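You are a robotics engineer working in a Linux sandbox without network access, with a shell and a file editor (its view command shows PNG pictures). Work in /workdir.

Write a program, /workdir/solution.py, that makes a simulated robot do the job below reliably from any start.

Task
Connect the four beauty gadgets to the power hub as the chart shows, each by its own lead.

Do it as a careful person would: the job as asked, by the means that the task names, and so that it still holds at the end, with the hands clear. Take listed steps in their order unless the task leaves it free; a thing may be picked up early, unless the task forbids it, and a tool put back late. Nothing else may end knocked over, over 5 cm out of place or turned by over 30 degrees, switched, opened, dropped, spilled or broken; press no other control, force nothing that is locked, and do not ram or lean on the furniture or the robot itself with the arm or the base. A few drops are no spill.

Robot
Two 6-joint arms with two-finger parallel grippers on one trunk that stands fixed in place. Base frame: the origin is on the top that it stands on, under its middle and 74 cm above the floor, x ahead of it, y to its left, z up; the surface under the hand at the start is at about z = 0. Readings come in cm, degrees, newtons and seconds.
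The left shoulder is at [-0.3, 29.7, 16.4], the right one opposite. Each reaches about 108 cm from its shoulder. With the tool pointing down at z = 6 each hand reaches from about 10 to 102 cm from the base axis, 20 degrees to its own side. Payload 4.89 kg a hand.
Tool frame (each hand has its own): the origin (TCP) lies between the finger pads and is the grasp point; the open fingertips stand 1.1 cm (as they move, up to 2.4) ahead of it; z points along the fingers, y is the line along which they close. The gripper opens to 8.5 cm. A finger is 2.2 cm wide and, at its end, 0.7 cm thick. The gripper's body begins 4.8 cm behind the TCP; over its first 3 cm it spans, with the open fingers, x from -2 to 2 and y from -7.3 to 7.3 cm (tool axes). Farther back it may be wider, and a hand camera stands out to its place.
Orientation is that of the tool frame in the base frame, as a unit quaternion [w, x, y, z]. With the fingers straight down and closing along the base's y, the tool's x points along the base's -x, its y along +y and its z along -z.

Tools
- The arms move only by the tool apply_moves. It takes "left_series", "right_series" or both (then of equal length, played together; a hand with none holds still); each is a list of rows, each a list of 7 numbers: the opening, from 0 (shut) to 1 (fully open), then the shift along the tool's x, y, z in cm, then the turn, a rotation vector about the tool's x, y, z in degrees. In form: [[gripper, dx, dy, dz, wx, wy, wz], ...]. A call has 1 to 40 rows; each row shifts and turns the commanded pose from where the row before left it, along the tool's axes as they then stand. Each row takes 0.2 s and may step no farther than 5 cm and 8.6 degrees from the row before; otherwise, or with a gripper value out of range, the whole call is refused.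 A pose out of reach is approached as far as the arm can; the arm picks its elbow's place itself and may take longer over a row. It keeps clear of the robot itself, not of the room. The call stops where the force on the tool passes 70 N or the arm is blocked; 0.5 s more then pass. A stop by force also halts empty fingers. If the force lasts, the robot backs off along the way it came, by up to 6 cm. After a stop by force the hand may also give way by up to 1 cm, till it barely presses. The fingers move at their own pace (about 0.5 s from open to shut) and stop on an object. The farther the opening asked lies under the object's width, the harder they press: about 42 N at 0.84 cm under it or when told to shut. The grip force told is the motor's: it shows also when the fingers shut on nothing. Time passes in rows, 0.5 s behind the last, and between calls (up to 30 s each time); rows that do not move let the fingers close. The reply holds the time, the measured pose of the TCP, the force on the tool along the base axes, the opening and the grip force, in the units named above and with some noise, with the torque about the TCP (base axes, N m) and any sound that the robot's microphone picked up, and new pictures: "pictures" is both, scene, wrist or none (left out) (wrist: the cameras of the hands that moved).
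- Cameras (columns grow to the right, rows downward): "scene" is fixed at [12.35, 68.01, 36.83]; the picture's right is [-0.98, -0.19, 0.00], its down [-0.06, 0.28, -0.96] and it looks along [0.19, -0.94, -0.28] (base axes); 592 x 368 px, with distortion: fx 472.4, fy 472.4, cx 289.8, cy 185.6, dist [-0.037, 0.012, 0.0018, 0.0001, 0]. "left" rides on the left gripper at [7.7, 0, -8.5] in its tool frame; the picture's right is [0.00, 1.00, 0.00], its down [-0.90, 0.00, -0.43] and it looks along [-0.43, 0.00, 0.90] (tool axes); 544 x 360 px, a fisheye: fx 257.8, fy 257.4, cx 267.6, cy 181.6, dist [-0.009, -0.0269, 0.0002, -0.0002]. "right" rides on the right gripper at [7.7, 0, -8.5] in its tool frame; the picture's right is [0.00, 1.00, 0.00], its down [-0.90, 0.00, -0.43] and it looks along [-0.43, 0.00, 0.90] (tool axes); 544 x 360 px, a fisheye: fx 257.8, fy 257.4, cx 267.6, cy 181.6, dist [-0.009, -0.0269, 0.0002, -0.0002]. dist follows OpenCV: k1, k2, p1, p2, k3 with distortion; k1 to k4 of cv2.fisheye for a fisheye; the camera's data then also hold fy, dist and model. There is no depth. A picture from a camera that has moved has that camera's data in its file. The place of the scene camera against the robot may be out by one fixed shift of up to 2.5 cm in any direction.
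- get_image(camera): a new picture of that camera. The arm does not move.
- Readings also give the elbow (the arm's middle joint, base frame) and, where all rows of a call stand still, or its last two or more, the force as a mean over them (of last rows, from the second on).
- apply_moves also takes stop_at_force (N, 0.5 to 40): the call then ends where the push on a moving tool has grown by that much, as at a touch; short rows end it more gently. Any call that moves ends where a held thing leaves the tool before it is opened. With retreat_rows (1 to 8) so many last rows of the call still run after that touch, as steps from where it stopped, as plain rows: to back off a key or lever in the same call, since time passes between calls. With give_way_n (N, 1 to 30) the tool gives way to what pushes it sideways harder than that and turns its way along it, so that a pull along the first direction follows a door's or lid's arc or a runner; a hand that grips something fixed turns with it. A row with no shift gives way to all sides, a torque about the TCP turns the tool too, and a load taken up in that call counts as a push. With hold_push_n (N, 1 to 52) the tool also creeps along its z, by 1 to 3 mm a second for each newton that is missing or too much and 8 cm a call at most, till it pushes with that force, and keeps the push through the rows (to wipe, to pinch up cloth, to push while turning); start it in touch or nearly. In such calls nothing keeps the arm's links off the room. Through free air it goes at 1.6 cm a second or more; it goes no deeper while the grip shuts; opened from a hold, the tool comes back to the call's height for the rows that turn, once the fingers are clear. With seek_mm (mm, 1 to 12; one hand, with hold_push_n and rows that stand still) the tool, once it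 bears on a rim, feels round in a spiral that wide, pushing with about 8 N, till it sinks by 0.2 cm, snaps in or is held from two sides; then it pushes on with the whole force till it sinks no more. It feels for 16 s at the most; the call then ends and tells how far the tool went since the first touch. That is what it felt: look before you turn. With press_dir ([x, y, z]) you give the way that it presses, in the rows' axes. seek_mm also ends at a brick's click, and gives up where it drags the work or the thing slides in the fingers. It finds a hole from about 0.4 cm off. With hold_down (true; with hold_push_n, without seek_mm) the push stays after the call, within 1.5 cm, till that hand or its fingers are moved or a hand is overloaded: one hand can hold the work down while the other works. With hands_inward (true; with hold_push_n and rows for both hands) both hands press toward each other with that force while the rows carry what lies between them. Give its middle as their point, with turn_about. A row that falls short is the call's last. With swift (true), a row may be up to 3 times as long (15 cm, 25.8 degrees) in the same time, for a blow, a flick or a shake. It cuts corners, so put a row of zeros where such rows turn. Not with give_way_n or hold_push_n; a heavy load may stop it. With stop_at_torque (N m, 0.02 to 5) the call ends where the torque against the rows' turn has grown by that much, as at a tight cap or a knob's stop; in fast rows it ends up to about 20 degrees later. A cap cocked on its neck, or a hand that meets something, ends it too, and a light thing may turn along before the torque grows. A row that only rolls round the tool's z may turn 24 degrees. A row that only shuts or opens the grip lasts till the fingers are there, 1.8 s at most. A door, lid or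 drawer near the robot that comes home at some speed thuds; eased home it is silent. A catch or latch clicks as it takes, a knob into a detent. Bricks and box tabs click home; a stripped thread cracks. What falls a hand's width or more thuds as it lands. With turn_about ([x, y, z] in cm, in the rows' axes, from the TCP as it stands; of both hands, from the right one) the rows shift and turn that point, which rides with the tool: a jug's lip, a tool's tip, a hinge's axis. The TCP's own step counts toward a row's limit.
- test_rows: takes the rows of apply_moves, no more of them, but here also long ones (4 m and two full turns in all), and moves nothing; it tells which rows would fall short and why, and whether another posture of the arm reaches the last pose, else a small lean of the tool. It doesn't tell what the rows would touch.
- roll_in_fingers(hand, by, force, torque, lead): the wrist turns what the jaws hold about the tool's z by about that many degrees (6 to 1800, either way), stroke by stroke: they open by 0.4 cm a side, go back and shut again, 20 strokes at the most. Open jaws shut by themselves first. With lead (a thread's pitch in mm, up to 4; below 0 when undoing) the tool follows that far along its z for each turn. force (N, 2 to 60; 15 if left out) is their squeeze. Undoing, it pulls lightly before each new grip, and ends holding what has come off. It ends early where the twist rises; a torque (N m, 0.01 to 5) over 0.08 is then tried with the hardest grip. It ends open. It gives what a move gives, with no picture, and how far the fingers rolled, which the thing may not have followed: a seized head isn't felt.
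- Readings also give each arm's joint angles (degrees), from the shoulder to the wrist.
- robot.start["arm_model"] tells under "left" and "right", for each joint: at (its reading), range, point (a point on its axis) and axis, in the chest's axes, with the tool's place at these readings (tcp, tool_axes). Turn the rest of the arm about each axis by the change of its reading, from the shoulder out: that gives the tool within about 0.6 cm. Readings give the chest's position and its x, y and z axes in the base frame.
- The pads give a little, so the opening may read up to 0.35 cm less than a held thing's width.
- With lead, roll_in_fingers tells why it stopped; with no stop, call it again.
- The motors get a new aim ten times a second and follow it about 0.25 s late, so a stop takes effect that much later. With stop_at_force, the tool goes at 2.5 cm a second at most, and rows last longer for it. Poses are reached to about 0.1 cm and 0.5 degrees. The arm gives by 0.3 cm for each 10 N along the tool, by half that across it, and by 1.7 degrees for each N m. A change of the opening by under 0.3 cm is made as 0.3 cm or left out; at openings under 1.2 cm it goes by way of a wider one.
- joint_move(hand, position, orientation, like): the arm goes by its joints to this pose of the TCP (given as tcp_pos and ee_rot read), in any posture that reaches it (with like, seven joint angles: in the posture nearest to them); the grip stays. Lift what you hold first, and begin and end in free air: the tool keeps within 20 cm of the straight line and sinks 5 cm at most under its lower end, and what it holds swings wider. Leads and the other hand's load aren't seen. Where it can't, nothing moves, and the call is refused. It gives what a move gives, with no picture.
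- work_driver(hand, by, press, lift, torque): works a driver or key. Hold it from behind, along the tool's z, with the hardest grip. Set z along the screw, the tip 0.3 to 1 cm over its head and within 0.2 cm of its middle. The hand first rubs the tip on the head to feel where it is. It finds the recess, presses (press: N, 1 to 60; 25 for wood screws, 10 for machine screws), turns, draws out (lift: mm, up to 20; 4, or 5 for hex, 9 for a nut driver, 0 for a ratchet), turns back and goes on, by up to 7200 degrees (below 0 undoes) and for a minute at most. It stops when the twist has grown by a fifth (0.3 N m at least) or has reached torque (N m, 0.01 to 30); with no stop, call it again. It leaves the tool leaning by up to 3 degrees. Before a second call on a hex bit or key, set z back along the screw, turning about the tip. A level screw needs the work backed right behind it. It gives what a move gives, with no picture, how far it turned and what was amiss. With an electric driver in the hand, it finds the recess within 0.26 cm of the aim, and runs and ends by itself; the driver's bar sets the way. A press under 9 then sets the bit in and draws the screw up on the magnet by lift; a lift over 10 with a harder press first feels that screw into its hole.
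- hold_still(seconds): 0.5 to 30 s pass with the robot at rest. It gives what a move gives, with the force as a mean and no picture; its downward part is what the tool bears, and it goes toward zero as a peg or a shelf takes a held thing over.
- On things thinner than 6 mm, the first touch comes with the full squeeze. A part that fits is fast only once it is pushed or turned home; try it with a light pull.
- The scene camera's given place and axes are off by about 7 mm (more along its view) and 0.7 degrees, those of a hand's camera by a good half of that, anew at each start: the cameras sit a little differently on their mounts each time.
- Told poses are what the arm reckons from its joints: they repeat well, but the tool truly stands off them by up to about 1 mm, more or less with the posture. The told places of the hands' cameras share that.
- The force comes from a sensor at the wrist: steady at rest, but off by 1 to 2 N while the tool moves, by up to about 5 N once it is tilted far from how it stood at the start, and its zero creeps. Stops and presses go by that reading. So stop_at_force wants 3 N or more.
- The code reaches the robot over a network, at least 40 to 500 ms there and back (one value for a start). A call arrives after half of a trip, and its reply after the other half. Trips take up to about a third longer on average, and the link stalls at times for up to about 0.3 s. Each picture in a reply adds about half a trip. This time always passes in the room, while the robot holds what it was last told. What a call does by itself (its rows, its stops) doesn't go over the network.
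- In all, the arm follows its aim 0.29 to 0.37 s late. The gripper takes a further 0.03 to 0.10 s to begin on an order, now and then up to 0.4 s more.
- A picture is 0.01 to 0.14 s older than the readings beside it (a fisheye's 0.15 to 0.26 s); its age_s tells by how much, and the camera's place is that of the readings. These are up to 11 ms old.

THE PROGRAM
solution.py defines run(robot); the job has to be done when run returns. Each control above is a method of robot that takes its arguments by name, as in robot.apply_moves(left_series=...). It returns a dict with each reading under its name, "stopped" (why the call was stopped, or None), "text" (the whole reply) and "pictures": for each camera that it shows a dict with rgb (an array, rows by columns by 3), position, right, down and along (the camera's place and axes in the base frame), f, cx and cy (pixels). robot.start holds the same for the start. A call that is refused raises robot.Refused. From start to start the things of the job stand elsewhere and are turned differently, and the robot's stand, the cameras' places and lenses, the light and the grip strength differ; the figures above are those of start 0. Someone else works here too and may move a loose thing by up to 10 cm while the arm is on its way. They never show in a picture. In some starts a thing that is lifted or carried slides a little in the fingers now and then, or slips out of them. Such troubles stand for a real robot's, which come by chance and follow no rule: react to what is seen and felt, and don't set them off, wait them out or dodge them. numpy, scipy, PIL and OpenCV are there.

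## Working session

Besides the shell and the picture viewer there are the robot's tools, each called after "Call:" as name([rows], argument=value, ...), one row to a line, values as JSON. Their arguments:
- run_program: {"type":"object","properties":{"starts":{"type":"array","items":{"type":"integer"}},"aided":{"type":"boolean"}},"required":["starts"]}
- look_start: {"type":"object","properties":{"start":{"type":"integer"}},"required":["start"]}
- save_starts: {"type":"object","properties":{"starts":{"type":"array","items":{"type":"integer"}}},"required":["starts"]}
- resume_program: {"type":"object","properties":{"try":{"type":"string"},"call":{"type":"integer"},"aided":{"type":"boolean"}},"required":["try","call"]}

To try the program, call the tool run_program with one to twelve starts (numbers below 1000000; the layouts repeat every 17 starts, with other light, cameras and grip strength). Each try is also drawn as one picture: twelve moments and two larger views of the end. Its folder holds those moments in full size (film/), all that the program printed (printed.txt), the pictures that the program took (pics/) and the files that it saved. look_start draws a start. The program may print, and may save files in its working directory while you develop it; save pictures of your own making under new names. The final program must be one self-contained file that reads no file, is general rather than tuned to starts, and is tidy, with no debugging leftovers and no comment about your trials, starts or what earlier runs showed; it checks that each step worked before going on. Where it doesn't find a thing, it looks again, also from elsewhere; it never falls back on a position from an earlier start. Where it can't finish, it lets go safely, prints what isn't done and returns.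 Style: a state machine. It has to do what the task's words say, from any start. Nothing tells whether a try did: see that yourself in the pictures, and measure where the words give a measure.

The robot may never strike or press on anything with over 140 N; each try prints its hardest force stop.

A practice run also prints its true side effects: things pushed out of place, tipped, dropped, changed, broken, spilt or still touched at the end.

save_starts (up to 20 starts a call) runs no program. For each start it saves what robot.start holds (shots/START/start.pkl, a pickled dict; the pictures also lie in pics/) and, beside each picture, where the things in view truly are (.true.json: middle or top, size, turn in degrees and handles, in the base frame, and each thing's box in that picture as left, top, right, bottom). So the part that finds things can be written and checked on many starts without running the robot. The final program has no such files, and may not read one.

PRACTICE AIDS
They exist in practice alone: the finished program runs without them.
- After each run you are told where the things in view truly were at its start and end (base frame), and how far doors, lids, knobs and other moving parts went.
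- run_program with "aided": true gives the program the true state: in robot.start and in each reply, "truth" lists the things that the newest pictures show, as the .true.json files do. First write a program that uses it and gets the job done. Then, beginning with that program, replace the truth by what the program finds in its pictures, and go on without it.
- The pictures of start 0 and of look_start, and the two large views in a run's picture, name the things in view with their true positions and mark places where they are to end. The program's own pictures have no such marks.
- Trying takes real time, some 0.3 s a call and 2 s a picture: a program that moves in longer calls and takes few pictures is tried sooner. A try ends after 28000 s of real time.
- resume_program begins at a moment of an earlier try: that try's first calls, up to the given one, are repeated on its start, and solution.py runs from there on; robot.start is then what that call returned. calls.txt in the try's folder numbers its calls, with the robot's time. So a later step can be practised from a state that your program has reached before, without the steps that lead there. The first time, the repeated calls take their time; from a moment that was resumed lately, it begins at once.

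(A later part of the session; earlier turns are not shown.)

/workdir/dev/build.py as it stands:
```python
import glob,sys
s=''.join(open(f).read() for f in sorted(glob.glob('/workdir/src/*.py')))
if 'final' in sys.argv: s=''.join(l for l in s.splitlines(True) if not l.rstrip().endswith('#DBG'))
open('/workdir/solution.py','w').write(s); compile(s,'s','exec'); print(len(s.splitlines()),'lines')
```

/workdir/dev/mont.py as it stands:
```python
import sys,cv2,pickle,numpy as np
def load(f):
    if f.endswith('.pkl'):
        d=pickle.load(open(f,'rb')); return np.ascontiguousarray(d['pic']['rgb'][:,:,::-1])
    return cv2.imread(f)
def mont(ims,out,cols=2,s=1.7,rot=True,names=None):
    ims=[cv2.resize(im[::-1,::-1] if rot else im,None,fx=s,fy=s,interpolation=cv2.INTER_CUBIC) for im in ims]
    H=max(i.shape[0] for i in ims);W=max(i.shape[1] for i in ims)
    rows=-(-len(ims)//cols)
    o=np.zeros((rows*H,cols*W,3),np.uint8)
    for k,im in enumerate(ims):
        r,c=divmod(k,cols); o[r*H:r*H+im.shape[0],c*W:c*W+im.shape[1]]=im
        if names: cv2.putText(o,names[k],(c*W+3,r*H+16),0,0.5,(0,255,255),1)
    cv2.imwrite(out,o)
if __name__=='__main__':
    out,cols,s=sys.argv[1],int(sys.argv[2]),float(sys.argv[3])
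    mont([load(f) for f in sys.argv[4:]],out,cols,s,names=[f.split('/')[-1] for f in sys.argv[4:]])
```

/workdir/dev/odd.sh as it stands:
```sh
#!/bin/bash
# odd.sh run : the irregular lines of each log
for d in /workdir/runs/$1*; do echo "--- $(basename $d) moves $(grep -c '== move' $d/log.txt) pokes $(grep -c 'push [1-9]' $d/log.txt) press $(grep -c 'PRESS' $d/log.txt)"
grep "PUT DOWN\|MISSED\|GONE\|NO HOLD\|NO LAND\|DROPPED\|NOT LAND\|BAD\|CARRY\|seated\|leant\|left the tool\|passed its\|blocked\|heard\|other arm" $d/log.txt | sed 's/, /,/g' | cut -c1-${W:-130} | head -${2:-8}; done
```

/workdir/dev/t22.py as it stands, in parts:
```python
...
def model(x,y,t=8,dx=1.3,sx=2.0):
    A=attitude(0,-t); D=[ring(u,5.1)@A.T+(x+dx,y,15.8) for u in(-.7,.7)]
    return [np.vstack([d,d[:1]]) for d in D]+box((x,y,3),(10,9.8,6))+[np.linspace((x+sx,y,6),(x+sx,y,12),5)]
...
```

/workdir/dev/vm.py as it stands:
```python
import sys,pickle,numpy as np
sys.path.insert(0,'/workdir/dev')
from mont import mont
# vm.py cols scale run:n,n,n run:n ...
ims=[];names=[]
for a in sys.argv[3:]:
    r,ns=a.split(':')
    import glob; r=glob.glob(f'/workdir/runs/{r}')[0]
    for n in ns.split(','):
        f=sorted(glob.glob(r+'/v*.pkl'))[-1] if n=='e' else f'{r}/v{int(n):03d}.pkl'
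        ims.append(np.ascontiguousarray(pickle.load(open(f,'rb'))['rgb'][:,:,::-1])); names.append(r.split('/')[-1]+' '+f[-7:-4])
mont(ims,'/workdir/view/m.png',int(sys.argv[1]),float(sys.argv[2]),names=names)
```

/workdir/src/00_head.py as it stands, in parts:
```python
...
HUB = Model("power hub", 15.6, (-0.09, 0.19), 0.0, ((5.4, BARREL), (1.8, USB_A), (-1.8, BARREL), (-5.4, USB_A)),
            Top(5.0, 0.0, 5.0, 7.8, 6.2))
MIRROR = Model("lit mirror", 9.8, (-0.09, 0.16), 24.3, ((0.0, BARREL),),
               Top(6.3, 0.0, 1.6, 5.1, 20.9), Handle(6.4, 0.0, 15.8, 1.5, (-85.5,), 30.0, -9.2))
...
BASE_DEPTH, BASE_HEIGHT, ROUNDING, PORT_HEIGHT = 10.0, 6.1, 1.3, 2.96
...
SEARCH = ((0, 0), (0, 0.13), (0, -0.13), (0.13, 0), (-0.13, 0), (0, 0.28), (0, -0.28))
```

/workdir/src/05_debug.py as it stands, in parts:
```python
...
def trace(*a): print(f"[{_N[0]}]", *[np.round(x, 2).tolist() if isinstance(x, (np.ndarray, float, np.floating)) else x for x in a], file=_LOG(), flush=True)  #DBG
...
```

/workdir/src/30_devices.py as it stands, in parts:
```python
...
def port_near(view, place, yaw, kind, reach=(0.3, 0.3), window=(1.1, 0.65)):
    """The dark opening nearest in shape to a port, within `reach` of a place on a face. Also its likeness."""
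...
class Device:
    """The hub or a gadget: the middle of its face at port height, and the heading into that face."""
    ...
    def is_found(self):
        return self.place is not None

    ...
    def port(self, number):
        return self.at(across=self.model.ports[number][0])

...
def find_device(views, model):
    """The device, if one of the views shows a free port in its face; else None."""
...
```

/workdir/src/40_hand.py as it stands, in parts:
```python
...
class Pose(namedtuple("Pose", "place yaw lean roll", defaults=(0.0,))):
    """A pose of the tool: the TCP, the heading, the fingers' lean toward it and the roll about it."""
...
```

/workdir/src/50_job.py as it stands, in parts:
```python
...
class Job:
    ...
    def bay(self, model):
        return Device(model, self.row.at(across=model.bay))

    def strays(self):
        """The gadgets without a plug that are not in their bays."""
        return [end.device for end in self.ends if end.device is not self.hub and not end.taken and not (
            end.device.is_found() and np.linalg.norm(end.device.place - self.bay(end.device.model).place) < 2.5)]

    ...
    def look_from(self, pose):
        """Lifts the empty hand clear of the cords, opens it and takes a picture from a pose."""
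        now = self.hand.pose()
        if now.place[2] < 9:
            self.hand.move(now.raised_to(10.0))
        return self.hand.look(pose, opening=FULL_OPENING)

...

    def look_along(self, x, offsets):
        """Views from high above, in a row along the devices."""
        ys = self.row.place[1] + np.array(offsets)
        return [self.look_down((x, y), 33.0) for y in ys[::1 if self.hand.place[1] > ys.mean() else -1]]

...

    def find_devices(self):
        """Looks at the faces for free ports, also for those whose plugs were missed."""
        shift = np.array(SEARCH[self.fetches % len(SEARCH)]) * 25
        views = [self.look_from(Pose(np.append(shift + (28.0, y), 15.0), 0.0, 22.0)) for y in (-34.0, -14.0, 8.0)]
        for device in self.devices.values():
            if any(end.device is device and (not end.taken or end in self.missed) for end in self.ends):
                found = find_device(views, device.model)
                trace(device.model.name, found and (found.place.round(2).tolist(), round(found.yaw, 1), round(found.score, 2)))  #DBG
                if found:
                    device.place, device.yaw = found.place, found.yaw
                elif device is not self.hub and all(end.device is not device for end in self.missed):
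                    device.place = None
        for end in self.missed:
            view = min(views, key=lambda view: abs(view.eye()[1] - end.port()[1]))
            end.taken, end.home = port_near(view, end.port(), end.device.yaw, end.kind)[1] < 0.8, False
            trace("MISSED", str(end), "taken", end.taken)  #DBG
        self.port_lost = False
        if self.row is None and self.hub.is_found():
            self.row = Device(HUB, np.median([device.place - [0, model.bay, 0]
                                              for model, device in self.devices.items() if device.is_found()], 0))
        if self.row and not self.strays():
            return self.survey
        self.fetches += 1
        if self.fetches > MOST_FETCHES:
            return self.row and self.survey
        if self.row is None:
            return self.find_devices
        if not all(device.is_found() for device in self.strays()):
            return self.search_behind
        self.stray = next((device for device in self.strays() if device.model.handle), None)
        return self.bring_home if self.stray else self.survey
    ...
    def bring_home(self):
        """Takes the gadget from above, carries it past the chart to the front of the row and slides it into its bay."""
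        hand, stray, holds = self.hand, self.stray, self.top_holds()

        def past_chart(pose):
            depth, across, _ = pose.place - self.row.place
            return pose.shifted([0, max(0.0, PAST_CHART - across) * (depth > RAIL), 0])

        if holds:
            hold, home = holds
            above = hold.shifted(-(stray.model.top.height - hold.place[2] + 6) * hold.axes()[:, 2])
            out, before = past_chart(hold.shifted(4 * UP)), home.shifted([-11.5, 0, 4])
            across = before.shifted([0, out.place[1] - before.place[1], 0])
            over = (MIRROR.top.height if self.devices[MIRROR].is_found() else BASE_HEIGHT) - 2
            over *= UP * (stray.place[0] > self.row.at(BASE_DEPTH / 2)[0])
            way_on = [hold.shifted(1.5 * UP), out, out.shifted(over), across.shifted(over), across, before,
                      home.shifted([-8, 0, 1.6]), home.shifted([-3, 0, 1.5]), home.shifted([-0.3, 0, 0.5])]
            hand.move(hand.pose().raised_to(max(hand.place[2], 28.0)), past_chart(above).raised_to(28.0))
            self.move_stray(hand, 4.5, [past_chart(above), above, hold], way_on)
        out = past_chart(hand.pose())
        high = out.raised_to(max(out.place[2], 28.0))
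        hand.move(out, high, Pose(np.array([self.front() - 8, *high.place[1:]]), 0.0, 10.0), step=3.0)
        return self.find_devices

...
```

Call:
run_program(starts=[36,38,46,53,55,63])

```text
start 36: the program ran to its end; ended at 1070 s after 374 calls; force stops 0; side effects: none; picture: runs/023_start36/film.png
truly, at the start (base frame, cm): red lead middle [27.9, 3.3, 0.2]; red plug middle [38.3, -0.1, 0.6], turned -92.0 degrees; red plug middle [38.6, 6.7, 0.6], turned -92.0 degrees; blue lead middle [19.0, 10.1, 0.2]; blue plug middle [29.1, 14.5, 0.5], turned -85.0 degrees; blue plug middle [29.6, 7.7, 0.5], turned -85.0 degrees; black lead middle [25.3, -32.1, 0.2]; black plug middle [36.3, -33.0, 0.6], turned -77.0 degrees; black plug middle [34.7, -26.4, 0.6], turned -77.0 degrees; yellow lead middle [26.1, -15.0, 0.2]; yellow plug middle [36.0, -10.2, 0.5], turned -82.0 degrees; yellow plug middle [36.8, -17.0, 0.5], turned -82.0 degrees; brush washer middle [47.5, -33.0, 7.1], turned -90.0 degrees; lit mirror middle [47.5, 15.8, 10.5], turned -90.0 degrees; wax warmer middle [47.5, -22.4, 6.3], turned -90.0 degrees; nail drill middle [59.5, -4.2, 9.4], turned -91.0 degrees
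truly, at the end (base frame, cm): red lead middle [31.7, 6.2, 1.4]; red plug middle [41.3, -3.0, 3.0], turned -91.0 degrees; red plug middle [41.2, 15.8, 2.9], turned -90.0 degrees; blue lead middle [31.6, -13.9, 2.0]; blue plug middle [41.2, -6.7, 3.0], turned -90.0 degrees; blue plug middle [41.1, -22.4, 3.0], turned -90.0 degrees; black lead middle [31.4, -3.1, 1.5]; black plug middle [41.3, -10.3, 3.0], turned -90.0 degrees; black plug middle [41.3, 5.0, 2.9], turned -91.0 degrees; yellow lead middle [31.8, -23.4, 1.4]; yellow plug middle [41.2, -13.9, 3.0], turned -89.0 degrees; yellow plug middle [41.1, -33.0, 3.0], turned -91.0 degrees; power hub middle [47.6, -8.5, 3.1], turned -90.0 degrees; nail drill middle [47.6, 5.0, 9.4], turned -90.0 degrees; wax warmer middle [47.6, -22.4, 6.3], turned -90.0 degrees; lit mirror middle [47.6, 15.8, 10.5], turned -90.0 degrees

start 38: the program ran to its end; ended at 827 s after 316 calls; force stops 0; side effects: none; picture: runs/023_start38/film.png
truly, at the start (base frame, cm): red lead middle [26.5, -4.3, 0.5]; red plug middle [36.5, -8.9, 0.6], turned -94.0 degrees; red plug middle [37.0, -2.1, 0.6], turned -94.0 degrees; blue lead middle [16.4, 6.4, 0.2]; blue plug middle [27.4, 6.1, 0.5], turned -110.0 degrees; blue plug middle [25.0, -0.3, 0.5], turned -110.0 degrees; black lead middle [17.3, -26.4, 0.2]; black plug middle [27.5, -30.6, 0.6], turned -95.0 degrees; black plug middle [28.0, -23.8, 0.6], turned -95.0 degrees; yellow lead middle [26.4, -13.6, 0.2]; yellow plug middle [37.4, -14.0, 0.5], turned -110.0 degrees; yellow plug middle [35.0, -20.3, 0.5], turned -110.0 degrees; brush washer middle [47.5, -33.0, 7.1], turned -90.0 degrees; nail drill middle [47.5, 5.2, 9.4], turned -90.0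 degrees; lit mirror middle [47.5, 15.8, 10.5], turned -90.0 degrees; power hub middle [47.5, -8.5, 3.1], turned -90.0 degrees
truly, at the end (base frame, cm): red lead middle [31.7, 6.6, 1.4]; red plug middle [41.3, -3.1, 3.0], turned -91.0 degrees; red plug middle [41.2, 15.8, 3.0], turned -90.0 degrees; blue lead middle [32.0, -13.6, 2.2]; blue plug middle [41.2, -6.7, 3.0], turned -91.0 degrees; blue plug middle [41.1, -22.5, 3.0], turned -91.0 degrees; black lead middle [31.4, -2.8, 1.4]; black plug middle [41.3, -10.3, 3.0], turned -91.0 degrees; black plug middle [41.2, 5.3, 3.0], turned -91.0 degrees; yellow lead middle [31.8, -23.4, 1.5]; yellow plug middle [41.2, -14.0, 3.0], turned -89.0 degrees; yellow plug middle [41.1, -33.0, 3.0], turned -90.0 degrees; lit mirror middle [47.5, 15.8, 10.5], turned -90.0 degrees; nail drill middle [47.6, 5.2, 9.4], turned -90.0 degrees; purple pyjama top middle [52.8, 34.8, 4.4], its own corners (two of the hem, then the upper outer ends) [[62.2, 35.6, 0.4], [51.8, 32.9, 0.2], [60.9, 47.6, 1.2], [59.7, 28.8, 0.1]], the middle of its top edge [41.8, 37.9, 0.4], 12% lying open; power hub middle [47.6, -8.5, 3.1], turned -90.0 degrees

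start 46: the program ran to its end; ended at 843 s after 336 calls; force stops 0; side effects: wax warmer tipped; picture: runs/023_start46/film.png
truly, at the start (base frame, cm): red lead middle [26.4, 2.4, 0.2]; red plug middle [36.9, -0.9, 0.6], turned -90.0 degrees; red plug middle [36.9, 5.9, 0.6], turned -90.0 degrees; blue lead middle [19.0, 15.3, 0.2]; blue plug middle [30.0, 16.2, 0.5], turned -103.0 degrees; blue plug middle [28.3, 9.6, 0.5], turned -103.0 degrees; black lead middle [27.0, -29.6, 0.2]; black plug middle [38.0, -30.6, 0.6], turned -77.0 degrees; black plug middle [36.5, -24.0, 0.6], turned -77.0 degrees; yellow lead middle [22.8, -13.3, 0.2]; yellow plug middle [33.3, -9.7, 0.5], turned -89.0 degrees; yellow plug middle [33.3, -16.5, 0.5], turned -89.0 degrees; brush washer middle [47.5, -33.0, 7.1], turned -90.0 degrees; nail drill middle [47.5, 5.2, 9.4], turned -90.0 degrees; lit mirror middle [59.8, 11.6, 10.5], turned -91.0 degrees; power hub middle [47.5, -8.5, 3.1], turned -90.0 degrees
truly, at the end (base frame, cm): red lead middle [31.7, 6.4, 1.4]; red plug middle [41.3, -3.0, 3.0], turned -91.0 degrees; red plug middle [41.2, 15.9, 3.0], turned -90.0 degrees; blue lead middle [16.2, 21.0, 0.5]; blue plug middle [27.0, 25.7, 0.5], turned -93.0 degrees; blue plug middle [25.4, 19.2, 0.5], turned -72.0 degrees; black lead middle [31.4, -2.6, 1.3]; black plug middle [41.2, -10.2, 2.9], turned -89.0 degrees; black plug middle [41.2, 5.2, 2.9], turned -90.0 degrees; yellow lead middle [31.8, -23.4, 1.5]; yellow plug middle [41.2, -13.8, 3.0], turned -89.0 degrees; yellow plug middle [41.1, -33.0, 3.0], turned -90.0 degrees; brush washer middle [47.6, -33.0, 7.1], turned -90.0 degrees; power hub middle [47.6, -8.4, 3.1], turned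 -90.0 degrees
Not done: the blue lead in port 2 of the power hub
Not done: the blue lead in the wax warmer

start 53: the program ran to its end; ended at 672 s after 273 calls; force stops 0; side effects: none; picture: runs/023_start53/film.png
truly, at the start (base frame, cm): red lead middle [27.9, 3.3, 0.2]; red plug middle [38.3, -0.1, 0.6], turned -92.0 degrees; red plug middle [38.6, 6.7, 0.6], turned -92.0 degrees; blue lead middle [19.0, 10.0, 0.2]; blue plug middle [29.1, 14.4, 0.5], turned -85.0 degrees; blue plug middle [29.6, 7.7, 0.5], turned -85.0 degrees; black lead middle [25.2, -32.1, 0.2]; black plug middle [36.2, -33.0, 0.6], turned -77.0 degrees; black plug middle [34.7, -26.4, 0.6], turned -77.0 degrees; yellow lead middle [26.1, -15.0, 0.2]; yellow plug middle [36.0, -10.2, 0.5], turned -82.0 degrees; yellow plug middle [36.8, -17.0, 0.5], turned -82.0 degrees; brush washer middle [47.5, -33.0, 7.1], turned -90.0 degrees; wax warmer middle [47.5, -22.4, 6.3], turned -90.0 degrees; nail drill middle [59.5, -4.2, 9.4], turned -91.0 degrees; lit mirror middle [47.5, 15.8, 10.5], turned -90.0 degrees
truly, at the end (base frame, cm): red lead middle [31.7, 6.2, 1.4]; red plug middle [41.3, -3.0, 3.0], turned -91.0 degrees; red plug middle [41.3, 15.8, 3.0], turned -90.0 degrees; blue lead middle [31.4, -14.1, 1.9]; blue plug middle [41.2, -6.7, 3.0], turned -90.0 degrees; blue plug middle [41.1, -22.4, 3.0], turned -91.0 degrees; black lead middle [31.7, -2.3, 1.6]; black plug middle [41.3, -10.2, 3.0], turned -90.0 degrees; black plug middle [41.2, 5.1, 3.0], turned -92.0 degrees; yellow lead middle [31.8, -23.4, 1.5]; yellow plug middle [41.2, -13.9, 3.0], turned -90.0 degrees; yellow plug middle [41.1, -33.0, 3.0], turned -90.0 degrees; lit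 mirror middle [47.6, 15.8, 10.5], turned -90.0 degrees; nail drill middle [47.6, 5.0, 9.4], turned -90.0 degrees; purple pyjama top middle [52.8, 34.7, 4.4], its own corners (two of the hem, then the upper outer ends) [[62.2, 35.5, 0.4], [51.8, 32.9, 0.2], [60.9, 47.6, 1.2], [59.7, 28.8, 0.1]], the middle of its top edge [41.8, 37.9, 0.4], 12% lying open; power hub middle [47.6, -8.4, 3.1], turned -90.0 degrees

start 55: the program ran to its end; ended at 753 s after 295 calls; force stops 0; side effects: none; picture: runs/023_start55/film.png
truly, at the start (base frame, cm): red lead middle [26.5, -4.4, 0.5]; red plug middle [36.5, -8.9, 0.6], turned -94.0 degrees; red plug middle [37.0, -2.1, 0.6], turned -94.0 degrees; blue lead middle [16.4, 6.4, 0.2]; blue plug middle [27.4, 6.1, 0.5], turned -110.0 degrees; blue plug middle [25.0, -0.3, 0.5], turned -110.0 degrees; black lead middle [17.3, -26.4, 0.2]; black plug middle [27.5, -30.6, 0.6], turned -95.0 degrees; black plug middle [28.0, -23.8, 0.6], turned -95.0 degrees; yellow lead middle [26.4, -13.6, 0.2]; yellow plug middle [37.4, -14.0, 0.5], turned -110.0 degrees; yellow plug middle [35.0, -20.3, 0.5], turned -110.0 degrees; lit mirror middle [47.5, 15.8, 10.5], turned -90.0 degrees; brush washer middle [47.5, -33.0, 7.1], turned -90.0 degrees; nail drill middle [47.5, 5.2, 9.4], turned -90.0 degrees; purple pyjama top middle [52.8, 34.7, 4.4], its own corners (two of the hem, then the upper outer ends) [[62.2, 35.5, 0.4], [51.8, 32.9, 0.2], [60.9, 47.6, 1.2], [59.7, 28.8, 0.1]], the middle of its top edge [41.8, 37.9, 0.4], 12% lying open
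truly, at the end (base frame, cm): red lead middle [31.8, 6.6, 1.4]; red plug middle [41.3, -3.1, 3.0], turned -91.0 degrees; red plug middle [41.3, 15.8, 2.9], turned -89.0 degrees; blue lead middle [31.5, -14.0, 1.9]; blue plug middle [41.2, -6.7, 3.0], turned -90.0 degrees; blue plug middle [41.1, -22.6, 3.0], turned -92.0 degrees; black lead middle [31.4, -2.7, 1.4]; black plug middle [41.3, -10.3, 3.0], turned -91.0 degrees; black plug middle [41.3, 5.2, 3.0], turned -90.0 degrees; yellow lead middle [31.7, -23.4, 1.5]; yellow plug middle [41.2, -14.0, 3.0], turned -89.0 degrees; yellow plug middle [41.1, -33.0, 3.0], turned -90.0 degrees; power hub middle [47.6, -8.5, 3.1], turned -90.0 degrees; nail drill middle [47.6, 5.2, 9.4], turned -90.0 degrees; wax warmer middle [47.6, -22.6, 6.3], turned -90.0 degrees; lit mirror middle [47.6, 15.8, 10.5], turned -90.0 degrees

start 63: the program ran to its end; ended at 822 s after 331 calls; force stops 0; side effects: wax warmer tipped; picture: runs/023_start63/film.png
truly, at the start (base frame, cm): red lead middle [26.4, 2.4, 0.2]; red plug middle [36.9, -0.9, 0.6], turned -90.0 degrees; red plug middle [36.9, 5.9, 0.6], turned -90.0 degrees; blue lead middle [19.0, 15.3, 0.2]; blue plug middle [30.0, 16.2, 0.5], turned -103.0 degrees; blue plug middle [28.3, 9.6, 0.5], turned -103.0 degrees; black lead middle [27.0, -29.6, 0.2]; black plug middle [38.0, -30.6, 0.6], turned -77.0 degrees; black plug middle [36.5, -24.0, 0.6], turned -77.0 degrees; yellow lead middle [22.8, -13.3, 0.2]; yellow plug middle [33.3, -9.7, 0.5], turned -89.0 degrees; yellow plug middle [33.3, -16.5, 0.5], turned -89.0 degrees; lit mirror middle [59.8, 11.6, 10.5], turned -91.0 degrees; nail drill middle [47.5, 5.2, 9.4], turned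 -90.0 degrees; brush washer middle [47.5, -33.0, 7.1], turned -90.0 degrees; power hub middle [47.5, -8.5, 3.1], turned -90.0 degrees
truly, at the end (base frame, cm): red lead middle [31.7, 6.4, 1.4]; red plug middle [41.2, -3.0, 2.9], turned -91.0 degrees; red plug middle [41.2, 15.9, 3.0], turned -90.0 degrees; blue lead middle [16.3, 21.0, 0.5]; blue plug middle [27.1, 25.5, 0.5], turned -94.0 degrees; blue plug middle [25.6, 19.3, 0.5], turned -72.0 degrees; black lead middle [31.4, -2.5, 1.4]; black plug middle [41.3, -10.2, 3.0], turned -90.0 degrees; black plug middle [41.3, 5.2, 3.0], turned -90.0 degrees; yellow lead middle [31.8, -23.4, 1.5]; yellow plug middle [41.2, -13.9, 3.0], turned -90.0 degrees; yellow plug middle [41.1, -33.0, 3.0], turned -90.0 degrees; brush washer middle [47.6, -33.0, 7.1], turned -90.0 degrees; power hub middle [47.6, -8.4, 3.1], turned -90.0 degrees
Not done: the blue lead in port 2 of the power hub
Not done: the blue lead in the wax warmer
```

```bash
cd /workdir; for s in 46 63; do grep -v "lifted\|power hub\|brush\|nail" runs/023_start$s/log.txt | sed 's/, /,/g' | cut -c1-150 | sed -n 4,27p; echo; done; for s in 38 55; do grep "holding\|there\|down\|outline\|left the" runs/023_start$s/log.txt | sed 's/, /,/g' | cut -c1-100| head -16; done
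```

```text
[7] outline lit mirror [59.65,11.55,-0.48] 0.98 5887
[7] outline wax warmer [59.59,-13.45,-0.96] 0.52 1786
[8] outline lit mirror [59.65,11.55,0.48] 0.98 14426
[8] holding lit mirror [60.95,12.76,18.43] 1.31 [3.25,3.57,1.33]
[8]   there [48.47,16.93,19.02] 1.29 [0.3,1.7,-10.0]
[8]   down [48.44,16.92,18.55] 1.29 [0.3,2.1,-9.3]
[11] lit mirror None
[11] wax warmer None
[12] outline lit mirror [56.96,-31.01,-10.56] 0.13 1034
[12] outline wax warmer [59.53,-13.57,-2.4] 0.96 1893
[13] outline wax warmer [59.59,-13.51,-1.52] 0.97 5102
[13] holding wax warmer [58.01,-13.36,12.44] 2.0 [-1.72,-1.74,0.03]
[13]   there [62.95,-6.72,12.84] 2.0 [-1.8,0.4,-12.3]
[13]   down [62.96,-6.71,12.49] 2.0 [-0.7,0.3,-8.6]
[14] outline lit mirror [64.65,-21.82,4.0] 0.17 1354
[14] outline wax warmer [64.65,-6.57,2.48] 0.94 2284
[15] outline wax warmer [64.78,-6.57,3.6] 0.96 6345
[15] holding wax warmer [64.93,-5.49,13.44] 1.96 [3.84,2.79,1.84]
[15]   there [66.37,19.04,16.71] 1.96 [0.9,3.1,-9.2]
[15]   down [66.37,19.02,13.5] 1.96 [0.3,2.4,-5.2]
[16] outline lit mirror [67.9,12.99,-38.4] 0.61 4380
[16] outline wax warmer [66.15,17.68,5.04] 0.97 3073
[17] outline wax warmer [66.15,17.74,4.96] 0.97 8156
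[17] holding wax warmer [65.74,17.71,13.65] 1.96 [0.84,-1.21,0.68]

[7] outline lit mirror [59.71,11.51,0.48] 0.99 5891
[7] outline wax warmer [59.65,-13.43,-2.0] 0.56 1814
[8] outline lit mirror [59.71,11.51,1.04] 0.99 14238
[8] holding lit mirror [60.99,12.73,18.43] 1.28 [1.17,1.23,1.36]
[8]   there [48.46,17.09,18.91] 1.28 [-0.9,-1.2,-10.1]
[8]   down [48.57,17.1,18.77] 1.28 [0.3,1.9,-0.6]
[11] lit mirror None
[11] wax warmer None
[12] outline lit mirror [57.4,-31.24,-12.0] 0.15 1039
[12] outline wax warmer [59.71,-13.31,-2.48] 0.96 1968
[13] outline wax warmer [59.65,-13.37,-2.96] 0.97 5307
[13] holding wax warmer [58.07,-13.23,12.44] 1.97 [-0.67,-0.17,2.26]
[13]   there [62.95,-6.66,12.75] 1.97 [-0.4,1.7,-9.2]
[13]   down [62.96,-6.65,12.45] 1.97 [-0.4,1.7,-7.9]
[14] outline lit mirror [64.4,-22.18,-6.0] 0.17 1355
[14] outline wax warmer [64.77,-6.49,4.4] 0.96 2366
[15] outline wax warmer [64.77,-6.49,4.4] 0.97 6642
[15] holding wax warmer [64.92,-5.41,13.44] 1.97 [0.58,-1.12,1.39]
[15]   there [66.35,19.08,16.73] 1.97 [-1.7,-1.5,-9.9]
[15]   down [66.38,19.09,13.47] 1.97 [-1.9,-1.6,-7.7]
[16] outline lit mirror [68.15,12.89,-38.4] 0.58 4518
[16] outline wax warmer [66.21,17.88,5.44] 0.97 3191
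[17] outline wax warmer [66.21,17.88,4.48] 0.97 8445
[17] holding wax warmer [65.79,17.84,13.65] 1.97 [-0.37,-1.66,0.84]

[7] outline wax warmer [60.49,-13.26,-9.52] 0.97 2032
[8] outline wax warmer [60.55,-13.32,-9.04] 0.97 5507
[8] holding wax warmer [58.97,-13.18,12.44] 1.96 [-1.03,-1.52,1.14]
[8]   there [63.07,-6.71,12.84] 1.96 [-0.8,-2.0,-11.7]
[8]   down [63.1,-6.72,12.45] 1.96 [-0.6,-1.4,-9.9]
[9] outline wax warmer [64.93,-6.57,-1.44] 0.95 2418
[10] outline wax warmer [64.87,-6.51,-2.96] 0.97 6860
[10] holding wax warmer [65.03,-5.43,13.44] 1.96 [2.72,0.66,-1.41]
[10]   there [66.47,19.07,16.69] 1.96 [0.6,-0.1,-13.3]
[10]   down [66.46,19.13,13.54] 1.96 [-0.4,-0.5,-8.9]
[11] outline wax warmer [66.24,17.93,-2.0] 0.97 3322
[12] outline wax warmer [66.24,17.93,-2.0] 0.97 8785
[12] holding wax warmer [65.83,17.95,13.65] 1.96 [0.41,-2.22,0.42]
[12]   there [46.79,-22.53,14.16] 1.99 [0.3,-0.3,-10.4]
[12]   down [46.71,-22.54,14.02] 1.99 [-1.7,-0.4,-1.3]
[7] outline wax warmer [60.44,-12.86,-9.6] 0.96 1974
[8] outline wax warmer [60.45,-12.93,-9.92] 0.97 5311
[8] holding wax warmer [58.86,-12.81,12.44] 1.95 [-0.86,-4.26,1.41]
[8]   there [62.64,-6.62,12.63] 1.95 [0.7,-1.3,-11.8]
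[8]   down [62.65,-6.66,12.47] 1.95 [-0.2,-2.4,-0.8]
[9] outline wax warmer [64.45,-6.3,-4.4] 0.94 2335
[10] outline wax warmer [64.45,-6.3,-3.92] 0.95 6573
[10] holding wax warmer [64.6,-5.22,13.44] 1.95 [1.5,0.29,2.65]
[10]   there [66.06,19.06,16.56] 1.95 [1.6,0.3,-8.3]
[10]   down [66.11,19.09,13.51] 1.95 [1.6,-2.4,-0.2]
[11] outline wax warmer [65.88,17.89,-2.56] 0.97 3138
[12] outline wax warmer [65.88,17.89,-2.56] 0.97 8239
[12] holding wax warmer [65.46,17.9,13.65] 1.95 [0.09,-1.75,0.81]
[12]   there [46.47,-22.49,14.09] 1.95 [-0.6,0.0,-10.3]
[12]   down [46.4,-22.54,13.62] 1.95 [-0.7,0.2,-8.6]
```

```bash
cd /workdir && for s in 46 63; do grep -v "lifted\|power hub\|brush\|nail" runs/023_start$s/log.txt | sed 's/, /,/g' | cut -c1-130 | sed -n 28,38p; echo; done; python3 dev/vm.py 2 1 023_start46:11 023_start63:11 020_start12:11 023_start46:20 >/dev/null 2>&1 || cat dev/vm.py
```

```text
[17] call 21 (left hand): force changed by as much as was asked; the commanded p ["left joints allow a turn about the tool's z of:
[17]   CARRY STOPPED [45.58,17.99,22.84] 1.96 [4.4,2.0,-7.7]
[17] call 2 (left hand): force changed by as much as was asked; the commanded po ["left joints allow a turn about the tool's z of:
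[17]   there [45.88,18.09,22.81] 1.96 [4.2,1.7,-9.4]
[17] call 5 (left hand): force changed by as much as was asked; the commanded po ["left joints allow a turn about the tool's z of:
[17]   down [45.98,18.17,22.71] 1.96 [4.3,3.2,-9.1]
[20] lit mirror None
[20] wax warmer None
[21] outline lit mirror [73.45,-40.37,2.0] -0.66 372
[21] outline wax warmer [63.59,27.23,-18.4] 1.0 3157
[22] outline wax warmer [63.65,27.23,-18.4] 0.98 7586

[17] call 22 (left hand): force changed by as much as was asked; the commanded p ["left joints allow a turn about the tool's z of:
[17]   CARRY STOPPED [44.63,18.16,22.77] 1.97 [2.0,2.0,-7.2]
[17] call 2 (left hand): force changed by as much as was asked; the commanded po ["left joints allow a turn about the tool's z of:
[17]   there [44.58,18.2,22.9] 1.91 [2.3,1.4,-6.7]
[17] call 4 (left hand): force changed by as much as was asked; the commanded po ["left joints allow a turn about the tool's z of:
[17]   down [44.71,18.25,22.94] 1.91 [2.8,3.2,-7.1]
[20] lit mirror None
[20] wax warmer None
[21] outline lit mirror [73.45,-40.29,2.48] -0.59 374
[21] outline wax warmer [59.21,27.31,-30.4] 0.91 2977
[22] outline wax warmer [59.33,27.31,-30.4] 0.95 7125
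```

View /workdir/view/m.png

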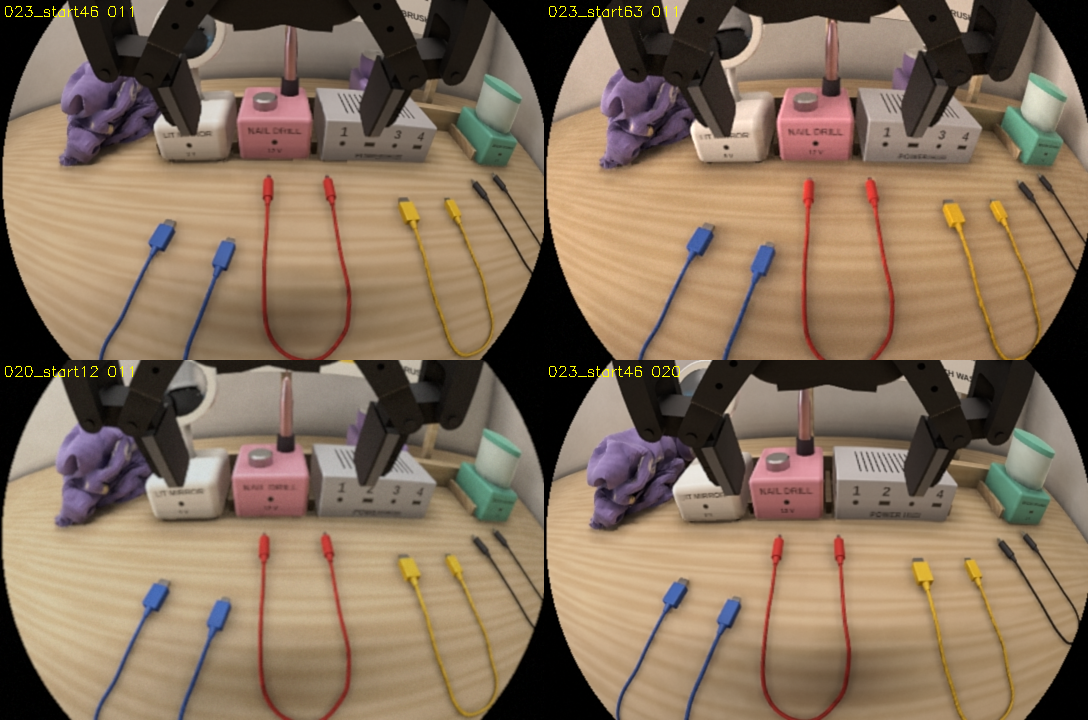

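```bash
cd /workdir && python3 - <<'E'
p='src/50_job.py'; s=open(p).read()
a=s.index("    def find_devices(self):"); b=s.index("        if self.row and not self.strays():")
s=s[:a]+'''    def find_devices(self):
        """Looks at the faces for free ports, also for those whose plugs were missed."""
        shift = np.array(SEARCH[self.fetches % len(SEARCH)]) * 25 * (self.stray is None)
        views = [self.look_from(Pose(np.append(shift + (28.0, y), 15.0), 0.0, 22.0)) for y in (-34.0, -14.0, 8.0)]
        found = {end.device: None for end in self.ends if not end.taken or end in self.missed}
        found = {device: find_device(views, device.model) for device in found}
        if self.row is None and found[self.hub]:
            places = [seen.place - [0, seen.model.bay, 0] for seen in found.values() if seen]
            self.row = Device(HUB, np.median(places, 0))
        for device, seen in found.items():
            if self.row and not seen:
                seen = find_device([self.look_at_face(self.bay(device.model).place)], device.model)
            trace(device.model.name, seen and (seen.place.round(2).tolist(), round(seen.yaw, 1), round(seen.score, 2)))  #DBG
            if seen:
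                device.place, device.yaw = seen.place, seen.yaw
            elif device is not self.hub and all(end.device is not device for end in self.missed):
                device.place = None
        for end in self.missed:
            likeness = port_near(self.look_at_face(end.port()), end.port(), end.device.yaw, end.kind)[1]
            end.taken, end.home = likeness < 0.8, False
            trace("MISSED", str(end), "taken", end.taken)  #DBG
        self.port_lost = False
'''+s[b:]
s=s.replace('''    def look_along(self, x, offsets):''','''    def look_at_face(self, place):
        """A view from the front, with a place on a device's face between the fingers."""
        return self.look_from(Pose(np.array([max(place[0] - 13, 27.0), max(place[1], -39.0), 15.0]), 0.0, 22.0))

    def look_along(self, x, offsets):''')
s=s.replace("(MIRROR.top.height if self.devices[MIRROR].is_found() else BASE_HEIGHT) - 2","(BASE_HEIGHT if stray.model is MIRROR else MIRROR.top.height) - 2")
open(p,'w').write(s)
E
python3 dev/build.py; grep -v "lifted" runs/023_start36/log.txt | sed 's/, /,/g' | cut -c1-110 | sed -n 7,50p | grep -v "power\|brush\|wax\|lit m"; dev/odd.sh 023_start3; dev/odd.sh 023_start5
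```

```text
1653 lines
[7] outline nail drill [59.77,-3.96,-0.48] 0.51 2612
[8] outline nail drill [59.58,-4.02,-1.52] 0.58 7148
[8] holding nail drill [60.24,-6.43,12.44] 1.68 [2.45,2.21,0.4]
[8]   there [63.12,-6.56,12.87] 1.64 [2.7,1.5,-10.2]
[8]   down [63.21,-6.56,12.82] 1.64 [4.9,-1.8,0.0]
[9] outline nail drill [63.27,-3.77,-4.0] 0.79 2643
[10] outline nail drill [63.27,-3.84,-4.96] 0.82 7432
[10] holding nail drill [65.38,-6.14,13.44] 1.64 [0.45,0.11,0.7]
[10]   there [66.43,18.17,16.6] 1.64 [0.3,-0.3,-9.0]
[10]   down [66.59,18.14,13.93] 1.64 [3.3,-4.3,2.7]
[11] outline nail drill [64.27,19.1,-1.04] 0.8 5418
[12] outline nail drill [64.33,19.22,-2.0] 0.81 11593
[12] holding nail drill [66.16,16.79,13.65] 1.68 [-1.38,0.97,0.56]
[12]   there [49.21,2.96,14.24] 1.68 [-0.8,-0.5,-9.4]
[12]   down [49.16,2.91,13.75] 1.68 [-0.3,-0.2,-8.7]
[15] nail drill ([42.3,5.16,2.96],-0.5,1.95)
[19] seen red[40]l(39,7,-1)l(38,-0,-1) yel[40]A(36,-10,7)C(37,-17,6) bla[40]l(35,-26,13)l(36,-33,14) blu[40]A(
[20] == move blue for red handle [12.0,9.0] moves 1
[20] cord 99 200 [12.31,9.57,2.4] -94 0 True w 0.28
[20] lay at [28.0,21.0] -15 w 0.28
[24] seen red[40]l(39,7,-2)l(38,0,-1) yel[40]A(36,-10,7)C(37,-17,7) bla[40]l(35,-26,13)l(36,-33,14) blu[40]A(2
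[24] == red plug at [39.0,7.0] try 1
[26] plug barrel [39.91,6.78,0.6] ypr [-2.0,2.0,2.0] fit 0.85 way 1.5
[27] align w 1.16 mid -0.01 tip -0.01 pitch -0.04 fit 0.88 port [42.45,15.88] [-0.09,-0.05] 0.95
[27]   push 0 0.26/7 0.42/12 0.66/15 0.82/19 1.14/22 [-0.03,-0.07] [1.0,2.0]
[28] PRESS HOME 0.66 fit 0.82 yaw -0.32 droop 4.77 [0.77,-0.01,-0.04]
[28]   relief 0.68 [-1.1,0.0,-0.5]
[28]   push 0 0.72/18 0.79/28 1.02/33 1.05/40 1.20/46 1.21/55 [-0.0,-0.53] [2.0,4.0]
[29] PRESS HOME 0.77 fit 0.82 yaw -0.73 droop -1.81 [0.78,-0.0,-0.01]
[29]   relief 0.0 [-2.5,0.2,3.2]
[29]   push 0 1.06/10 1.09/18 1.10/29 1.09/39 1.10/48 1.20/55 [-0.1,-0.06] [0.0,7.0]
[30] PRESS HOME 0.78 fit 0.76 yaw -0.49 droop -0.72 [0.91,0.02,-0.07]
[30]   relief 0.68 [-1.0,-1.5,1.1]
[30]   push 0 0.91/15 0.98/26 1.24/29! 1.36/31! [-0.01,-0.25] [-0.0,2.0]
[30] == red plug at [38.0,0.0] try 2
[32] plug barrel [39.69,-0.3,0.49] ypr [-24.0,-2.0,1.0] fit 0.88 way 1.5
[33] align w 1.16 mid -0.07 tip -0.06 pitch 0.36 fit 0.88 port [42.5,-3.04] [-0.2,0.0] 0.99
[33]   push 0 0.33/4 0.51/10 0.70/14 0.85/18 1.00/23 1.42/22 [-0.01,0.1] [3.0,5.0]
--- 023_start36 moves 5 pokes 0 press 5
--- 023_start38 moves 4 pokes 0 press 0
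[64]    seated the red lead in port 1 of the power hub 0.92 [-0.36,0.01,0.0] -1.23
[72] PUT DOWN [29.92,-12.0,2.92] on edge False
[93]    seated the blue lead in the wax warmer 0.85 [0.36,-0.03,0.0] -0.72
--- 023_start53 moves 3 pokes 0 press 0
--- 023_start55 moves 4 pokes 0 press 0
[64]    seated the red lead in port 1 of the power hub 0.98 [-0.44,0.06,0.0] -0.67
[69]    seated the red lead in port 1 of the power hub 0.98 [-0.41,0.01,-0.0] -0.27
```

```bash
cd /workdir && for d in runs/015_* runs/019_start[24] runs/02[013]_*; do awk -v d=$(basename $d) '/grasp/{g=$6" "$7" "$8" "$9" "$10" "$11" "$12" "$13" "$14" "$15} /push/{p=$0} /PRESS HOME/{ if(g!=""){print "-- " d " " g; print p; g=""}; print; n=3; next} n>0&&/relief|push/{print; n--} /==|seen/{n=0}' $d/log.txt; done | sed 's/, /,/g; s/^\[[0-9]*\] *//; s/raised//; s/ lead in//; s/of the power hub//; s/PRESS HOME/PH/' | paste -sd'|' | sed 's/|--/\n--/g; s/|PH/\n   PH/g; s/|relief/ rel/g; s/|push [0-9]/ >/g' | cut -c1-215
```

```text
-- 015_start6  0.02 the red port 1 of the > 0.29/5 0.44/9 0.61/14 0.77/20 0.90/25 1.30/23 [0.02,-0.05] [-0.0,3.0]
   PH 0.77 fit 0.94 yaw 0.07 droop 3.86 [0.77,0.05,0.03] rel 0.68 [1.1,-0.3,-0.4] > 0.77/15 0.79/23 0.94/28 1.09/34 1.39/35! 1.41/41! [-0.03,-0.42] [2.0,2.0]
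-- 015_start7  0.04 the black port 3 of the > 0.22/5 0.41/10 0.67/12 0.73/20 0.87/26 1.24/27 [0.0,0.0] [0.0,4.0]
   PH 0.73 fit 0.87 yaw 0.04 droop 8.39 [0.87,0.04,-0.0] rel 0.71 [4.1,0.5,-2.0] > 0.78/11 0.82/18 1.25/17! 1.25/24! [-0.03,-0.17] [1.0,1.0]
-- 019_start2  -0.11 the red the lit mirror  > 0.28/3 0.55/9 0.75/11 0.82/19 0.93/25 1.32/26 [0.0,0.0] [2.0,4.0]
   PH 0.82 fit 0.9 yaw -0.15 droop 1.97 [0.83,0.01,-0.03] rel 0.68 [0.2,0.9,-2.3] > 0.82/16 0.84/25 0.85/35 1.09/38 1.13/47 1.28/50 1.28/57 [0.04,-0.56] [0.0,2.0]
   PH 0.82 fit 0.87 yaw -0.8 droop 0.39 [0.95,0.0,-0.06] rel 0.68 [3.6,2.0,-2.4] > 0.94/9 1.00/18 1.18/25! 1.19/31! [-0.03,-0.18] [1.0,3.0]
-- 019_start2  -0.08 the black the nail drill  > 0.26/4 0.52/7 0.89/6 1.15/10 1.26/16 1.45/20 1.67/24 [0.6,-0.29] [7.0,-0.0]
   PH 1.26 fit 0.71 yaw 3.77 droop 0.45 [1.26,0.57,0.01] rel 0.0 [-0.1,1.6,-0.2] > 1.73/2 1.77/10 1.77/21 1.78/31 1.78/40 1.79/50 1.80/56 [0.11,-0.3] [-5.0,4.0]
   PH 1.26 fit 0.15 yaw -2.06 droop -11.59 [1.25,0.06,-0.08]
-- 021_start43  -0.02 the red the lit mirror  > 0.20/8 0.50/8 0.63/14 0.80/19 1.52/12 1.52/22 [-0.03,0.41] [-0.0,11.0]
   PH 1.52 fit 0.88 yaw -0.21 droop 16.83 [0.88,0.01,-0.14] rel 0.68 [0.4,1.0,2.7] > 1.34/19! 1.33/26! [0.04,-0.49] [-1.0,-0.0]
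-- 021_start47  0.04 the red port 1 of the > 0.18/8 0.44/9 0.67/14 0.84/18 1.05/23 [0.02,-0.03] [1.0,4.0]
   PH 0.84 fit 0.93 yaw 0.37 droop -0.13 [0.84,0.04,0.0] rel 0.64 [-1.0,0.0,1.4] > 0.84/15 0.86/24 1.16/29 1.17/37 1.18/45 1.20/54 [-0.07,0.16] [-0.0,8.0]
   PH 0.84 fit 0.93 yaw 0.41 droop -1.34 [0.94,0.01,-0.08] rel 0.67 [2.7,0.8,1.7] > 0.94/12 0.93/21 1.10/28! 1.24/30! [-0.04,-0.17] [0.0,2.0]
-- 021_start47  -0.0 the black port 3 of the > 0.17/7 0.48/8 0.66/12 0.85/17 0.98/24 1.54/19 [0.01,0.49] [2.0,11.0]
   PH 0.85 fit 0.87 yaw 0.73 droop 18.04 [0.84,0.02,0.03] rel 0.64 [-3.2,-0.5,-1.9] > 0.86/16 0.88/24 1.12/28 1.31/32! 1.43/35! [0.02,-0.47] [-0.0,-2.0]
-- 021_start47  -0.18 the black the nail drill  > 0.29/5 0.56/9 0.74/13 0.90/19 1.16/23 [-0.0,-0.08] [0.0,4.0]
   PH 0.9 fit 0.83 yaw 0.12 droop 6.31 [0.92,-0.01,-0.05] rel 0.67 [-3.2,-0.9,-1.4] > 0.89/16 1.29/17! 1.29/23! [-0.01,-0.19] [-1.0,1.0]
-- 021_start48  0.12 the black the nail drill  > 0.24/6 0.46/10 0.67/13 0.77/22 0.93/26 1.20/28 [-0.02,-0.02] [1.0,6.0]
   PH 0.77 fit 0.77 yaw 0.07 droop 7.17 [0.92,-0.02,-0.01] rel 0.72 [3.4,0.3,-2.4] > 0.87/12 0.87/21 1.31/20! 1.31/26! [-0.01,-0.18] [-1.0,1.0]
-- 021_start49  0.01 the red the lit mirror  > 0.29/7 0.49/9 0.68/12 0.77/18 1.00/24 [-0.0,-0.14] [1.0,2.0]
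   PH 0.77 fit 0.84 yaw -0.21 droop 3.2 [0.77,0.0,0.02] rel 0.68 [1.4,0.6,-1.0] > 0.78/12 0.81/22 1.05/28 1.18/33 1.30/39 1.32/50 1.32/56 [-0.03,-0.47] [-0.0,5.0]
   PH 0.77 fit 0.85 yaw -0.22 droop 1.43 [1.0,0.01,-0.03] rel 0.68 [7.7,0.0,-1.2] > 0.98/6 0.98/15 1.21/19! 1.21/25! [-0.03,-0.24] [2.0,2.0]
-- 021_start50  0.04 the red the lit mirror  > 0.13/9 0.39/11 0.57/15 0.69/21 0.87/26 [0.0,-0.17] [-0.0,1.0]
   PH 0.57 fit 0.85 yaw 0.03 droop 3.01 [0.69,-0.0,-0.04] rel 0.68 [4.6,-0.9,-1.3] > 0.66/10 0.68/19 0.78/28 0.98/31 1.04/40 1.06/49 1.08/56 [-0.03,-0.68] [-0.0,3.0]
   PH 0.57 fit 0.82 yaw 0.18 droop 4.75 [0.71,0.01,-0.03] rel 0.68 [4.8,-1.3,-1.3] > 0.70/9 0.75/18 0.79/28 1.25/24! 1.26/29! [-0.05,-0.39] [1.0,2.0]
-- 021_start50  -0.13 the black the nail drill  > 0.25/4 0.50/10 0.75/13 0.79/21 1.00/24 [-0.01,-0.19] [-0.0,1.0]
   PH 0.79 fit 0.8 yaw -1.11 droop 9.97 [0.82,-0.0,-0.02] rel 0.68 [0.3,-1.2,-1.7] > 0.76/16 1.14/18! 1.23/21! [-0.07,-0.18] [-1.0,0.0]
-- 023_start36  0.04 the red the lit mirror  > 0.26/7 0.42/12 0.66/15 0.82/19 1.14/22 [-0.03,-0.07] [1.0,2.0]
   PH 0.66 fit 0.82 yaw -0.32 droop 4.77 [0.77,-0.01,-0.04] rel 0.68 [-1.1,0.0,-0.5] > 0.72/18 0.79/28 1.02/33 1.05/40 1.20/46 1.21/55 [-0.0,-0.53] [2.0,4.0]
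   PH 0.77 fit 0.82 yaw -0.73 droop -1.81 [0.78,-0.0,-0.01] rel 0.0 [-2.5,0.2,3.2] > 1.06/10 1.09/18 1.10/29 1.09/39 1.10/48 1.20/55 [-0.1,-0.06] [0.0,7.0]
   PH 0.78 fit 0.76 yaw -0.49 droop -0.72 [0.91,0.02,-0.07] rel 0.68 [-1.0,-1.5,1.1] > 0.91/15 0.98/26 1.24/29! 1.36/31! [-0.01,-0.25] [-0.0,2.0]
-- 023_start36  -0.14 the red port 1 of the > 0.33/4 0.51/10 0.70/14 0.85/18 1.00/23 1.42/22 [-0.01,0.1] [3.0,5.0]
   PH 0.85 fit 0.9 yaw -0.33 droop 7.41 [0.85,0.09,0.05] rel 0.68 [-2.2,0.2,-2.1] > 0.82/18 1.22/16! 1.23/21! [-0.01,-0.12] [-0.0,1.0]
-- 023_start36  -0.01 the black the nail drill  > 0.25/9 0.50/9 0.75/14 0.85/21 1.15/23 [-0.1,-0.1] [-1.0,0.0]
   PH 0.85 fit 0.84 yaw 0.32 droop 6.7 [0.89,-0.03,-0.04] rel 0.68 [-1.5,0.1,-2.2] > 0.84/19 1.26/19! 1.29/24! [-0.02,-0.22] [1.0,1.0]
-- 023_start46  -0.04 the red the lit mirror  > 0.26/6 0.58/7 0.77/12 1.09/11 1.22/18 1.36/24 1.69/24 [0.23,-0.14] [3.0,2.0]
   PH 1.22 fit 0.87 yaw 0.47 droop 7.11 [1.22,0.19,0.05] rel 0.69 [-1.8,2.0,-2.2] > 1.19/15 1.23/23 1.39/29 1.52/34 1.56/42 1.57/53 [0.06,-0.77] [0.0,2.0]
   PH 1.22 fit 0.88 yaw -1.57 droop 5.25 [1.31,0.19,-0.03] rel 0.69 [-1.7,2.7,-1.9] > 1.28/18 1.35/26 1.73/25! 1.77/29! [0.1,-0.31] [2.0,1.0]
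-- 023_start46  0.1 the black port 3 of the > 0.18/5 0.39/11 0.52/15 0.78/19 1.11/19 1.41/22 [0.06,0.38] [3.0,8.0]
   PH 0.52 fit 0.87 yaw -3.35 droop 11.14 [0.55,0.02,-0.01] rel 0.69 [-1.4,1.9,-2.0] > 0.50/15 0.64/22 1.03/21! 1.04/26! [-0.03,-0.23] [2.0,2.0]
-- 023_start63  -0.04 the red port 1 of the > 0.24/6 0.45/10 0.57/14 0.76/21 0.88/26 1.30/24 [0.02,0.0] [-0.0,3.0]
   PH 0.76 fit 0.87 yaw -0.13 droop 3.43 [0.77,0.05,-0.02] rel 0.67 [-2.5,1.4,-0.5] > 0.77/16 1.07/18! 1.14/21! [-0.03,-0.14] [-1.0,0.0]
-- 023_start63  0.03 the black port 3 of the > 0.23/5 0.45/12 0.55/16 0.73/20 0.94/23 [0.03,-0.1] [-1.0,1.0]
   PH 0.55 fit 0.81 yaw -0.39 droop 9.17 [0.88,0.02,0.05] rel 0.67 [-1.4,0.5,-0.8] > 0.85/17 1.12/19 1.26/23! 1.30/29! [-0.01,-0.29] [1.0,-0.0]
-- 023_start63  -0.02 the black the nail drill  > 0.20/6 0.49/8 0.65/15 0.77/20 1.08/22 [0.01,-0.03] [-1.0,2.0]
   PH 0.77 fit 0.85 yaw 0.25 droop 7.15 [0.8,-0.0,-0.04] rel 0.67 [-0.7,0.7,-1.3] > 0.78/17 1.21/15! 1.22/21! [-0.02,-0.14] [0.0,1.0]
```

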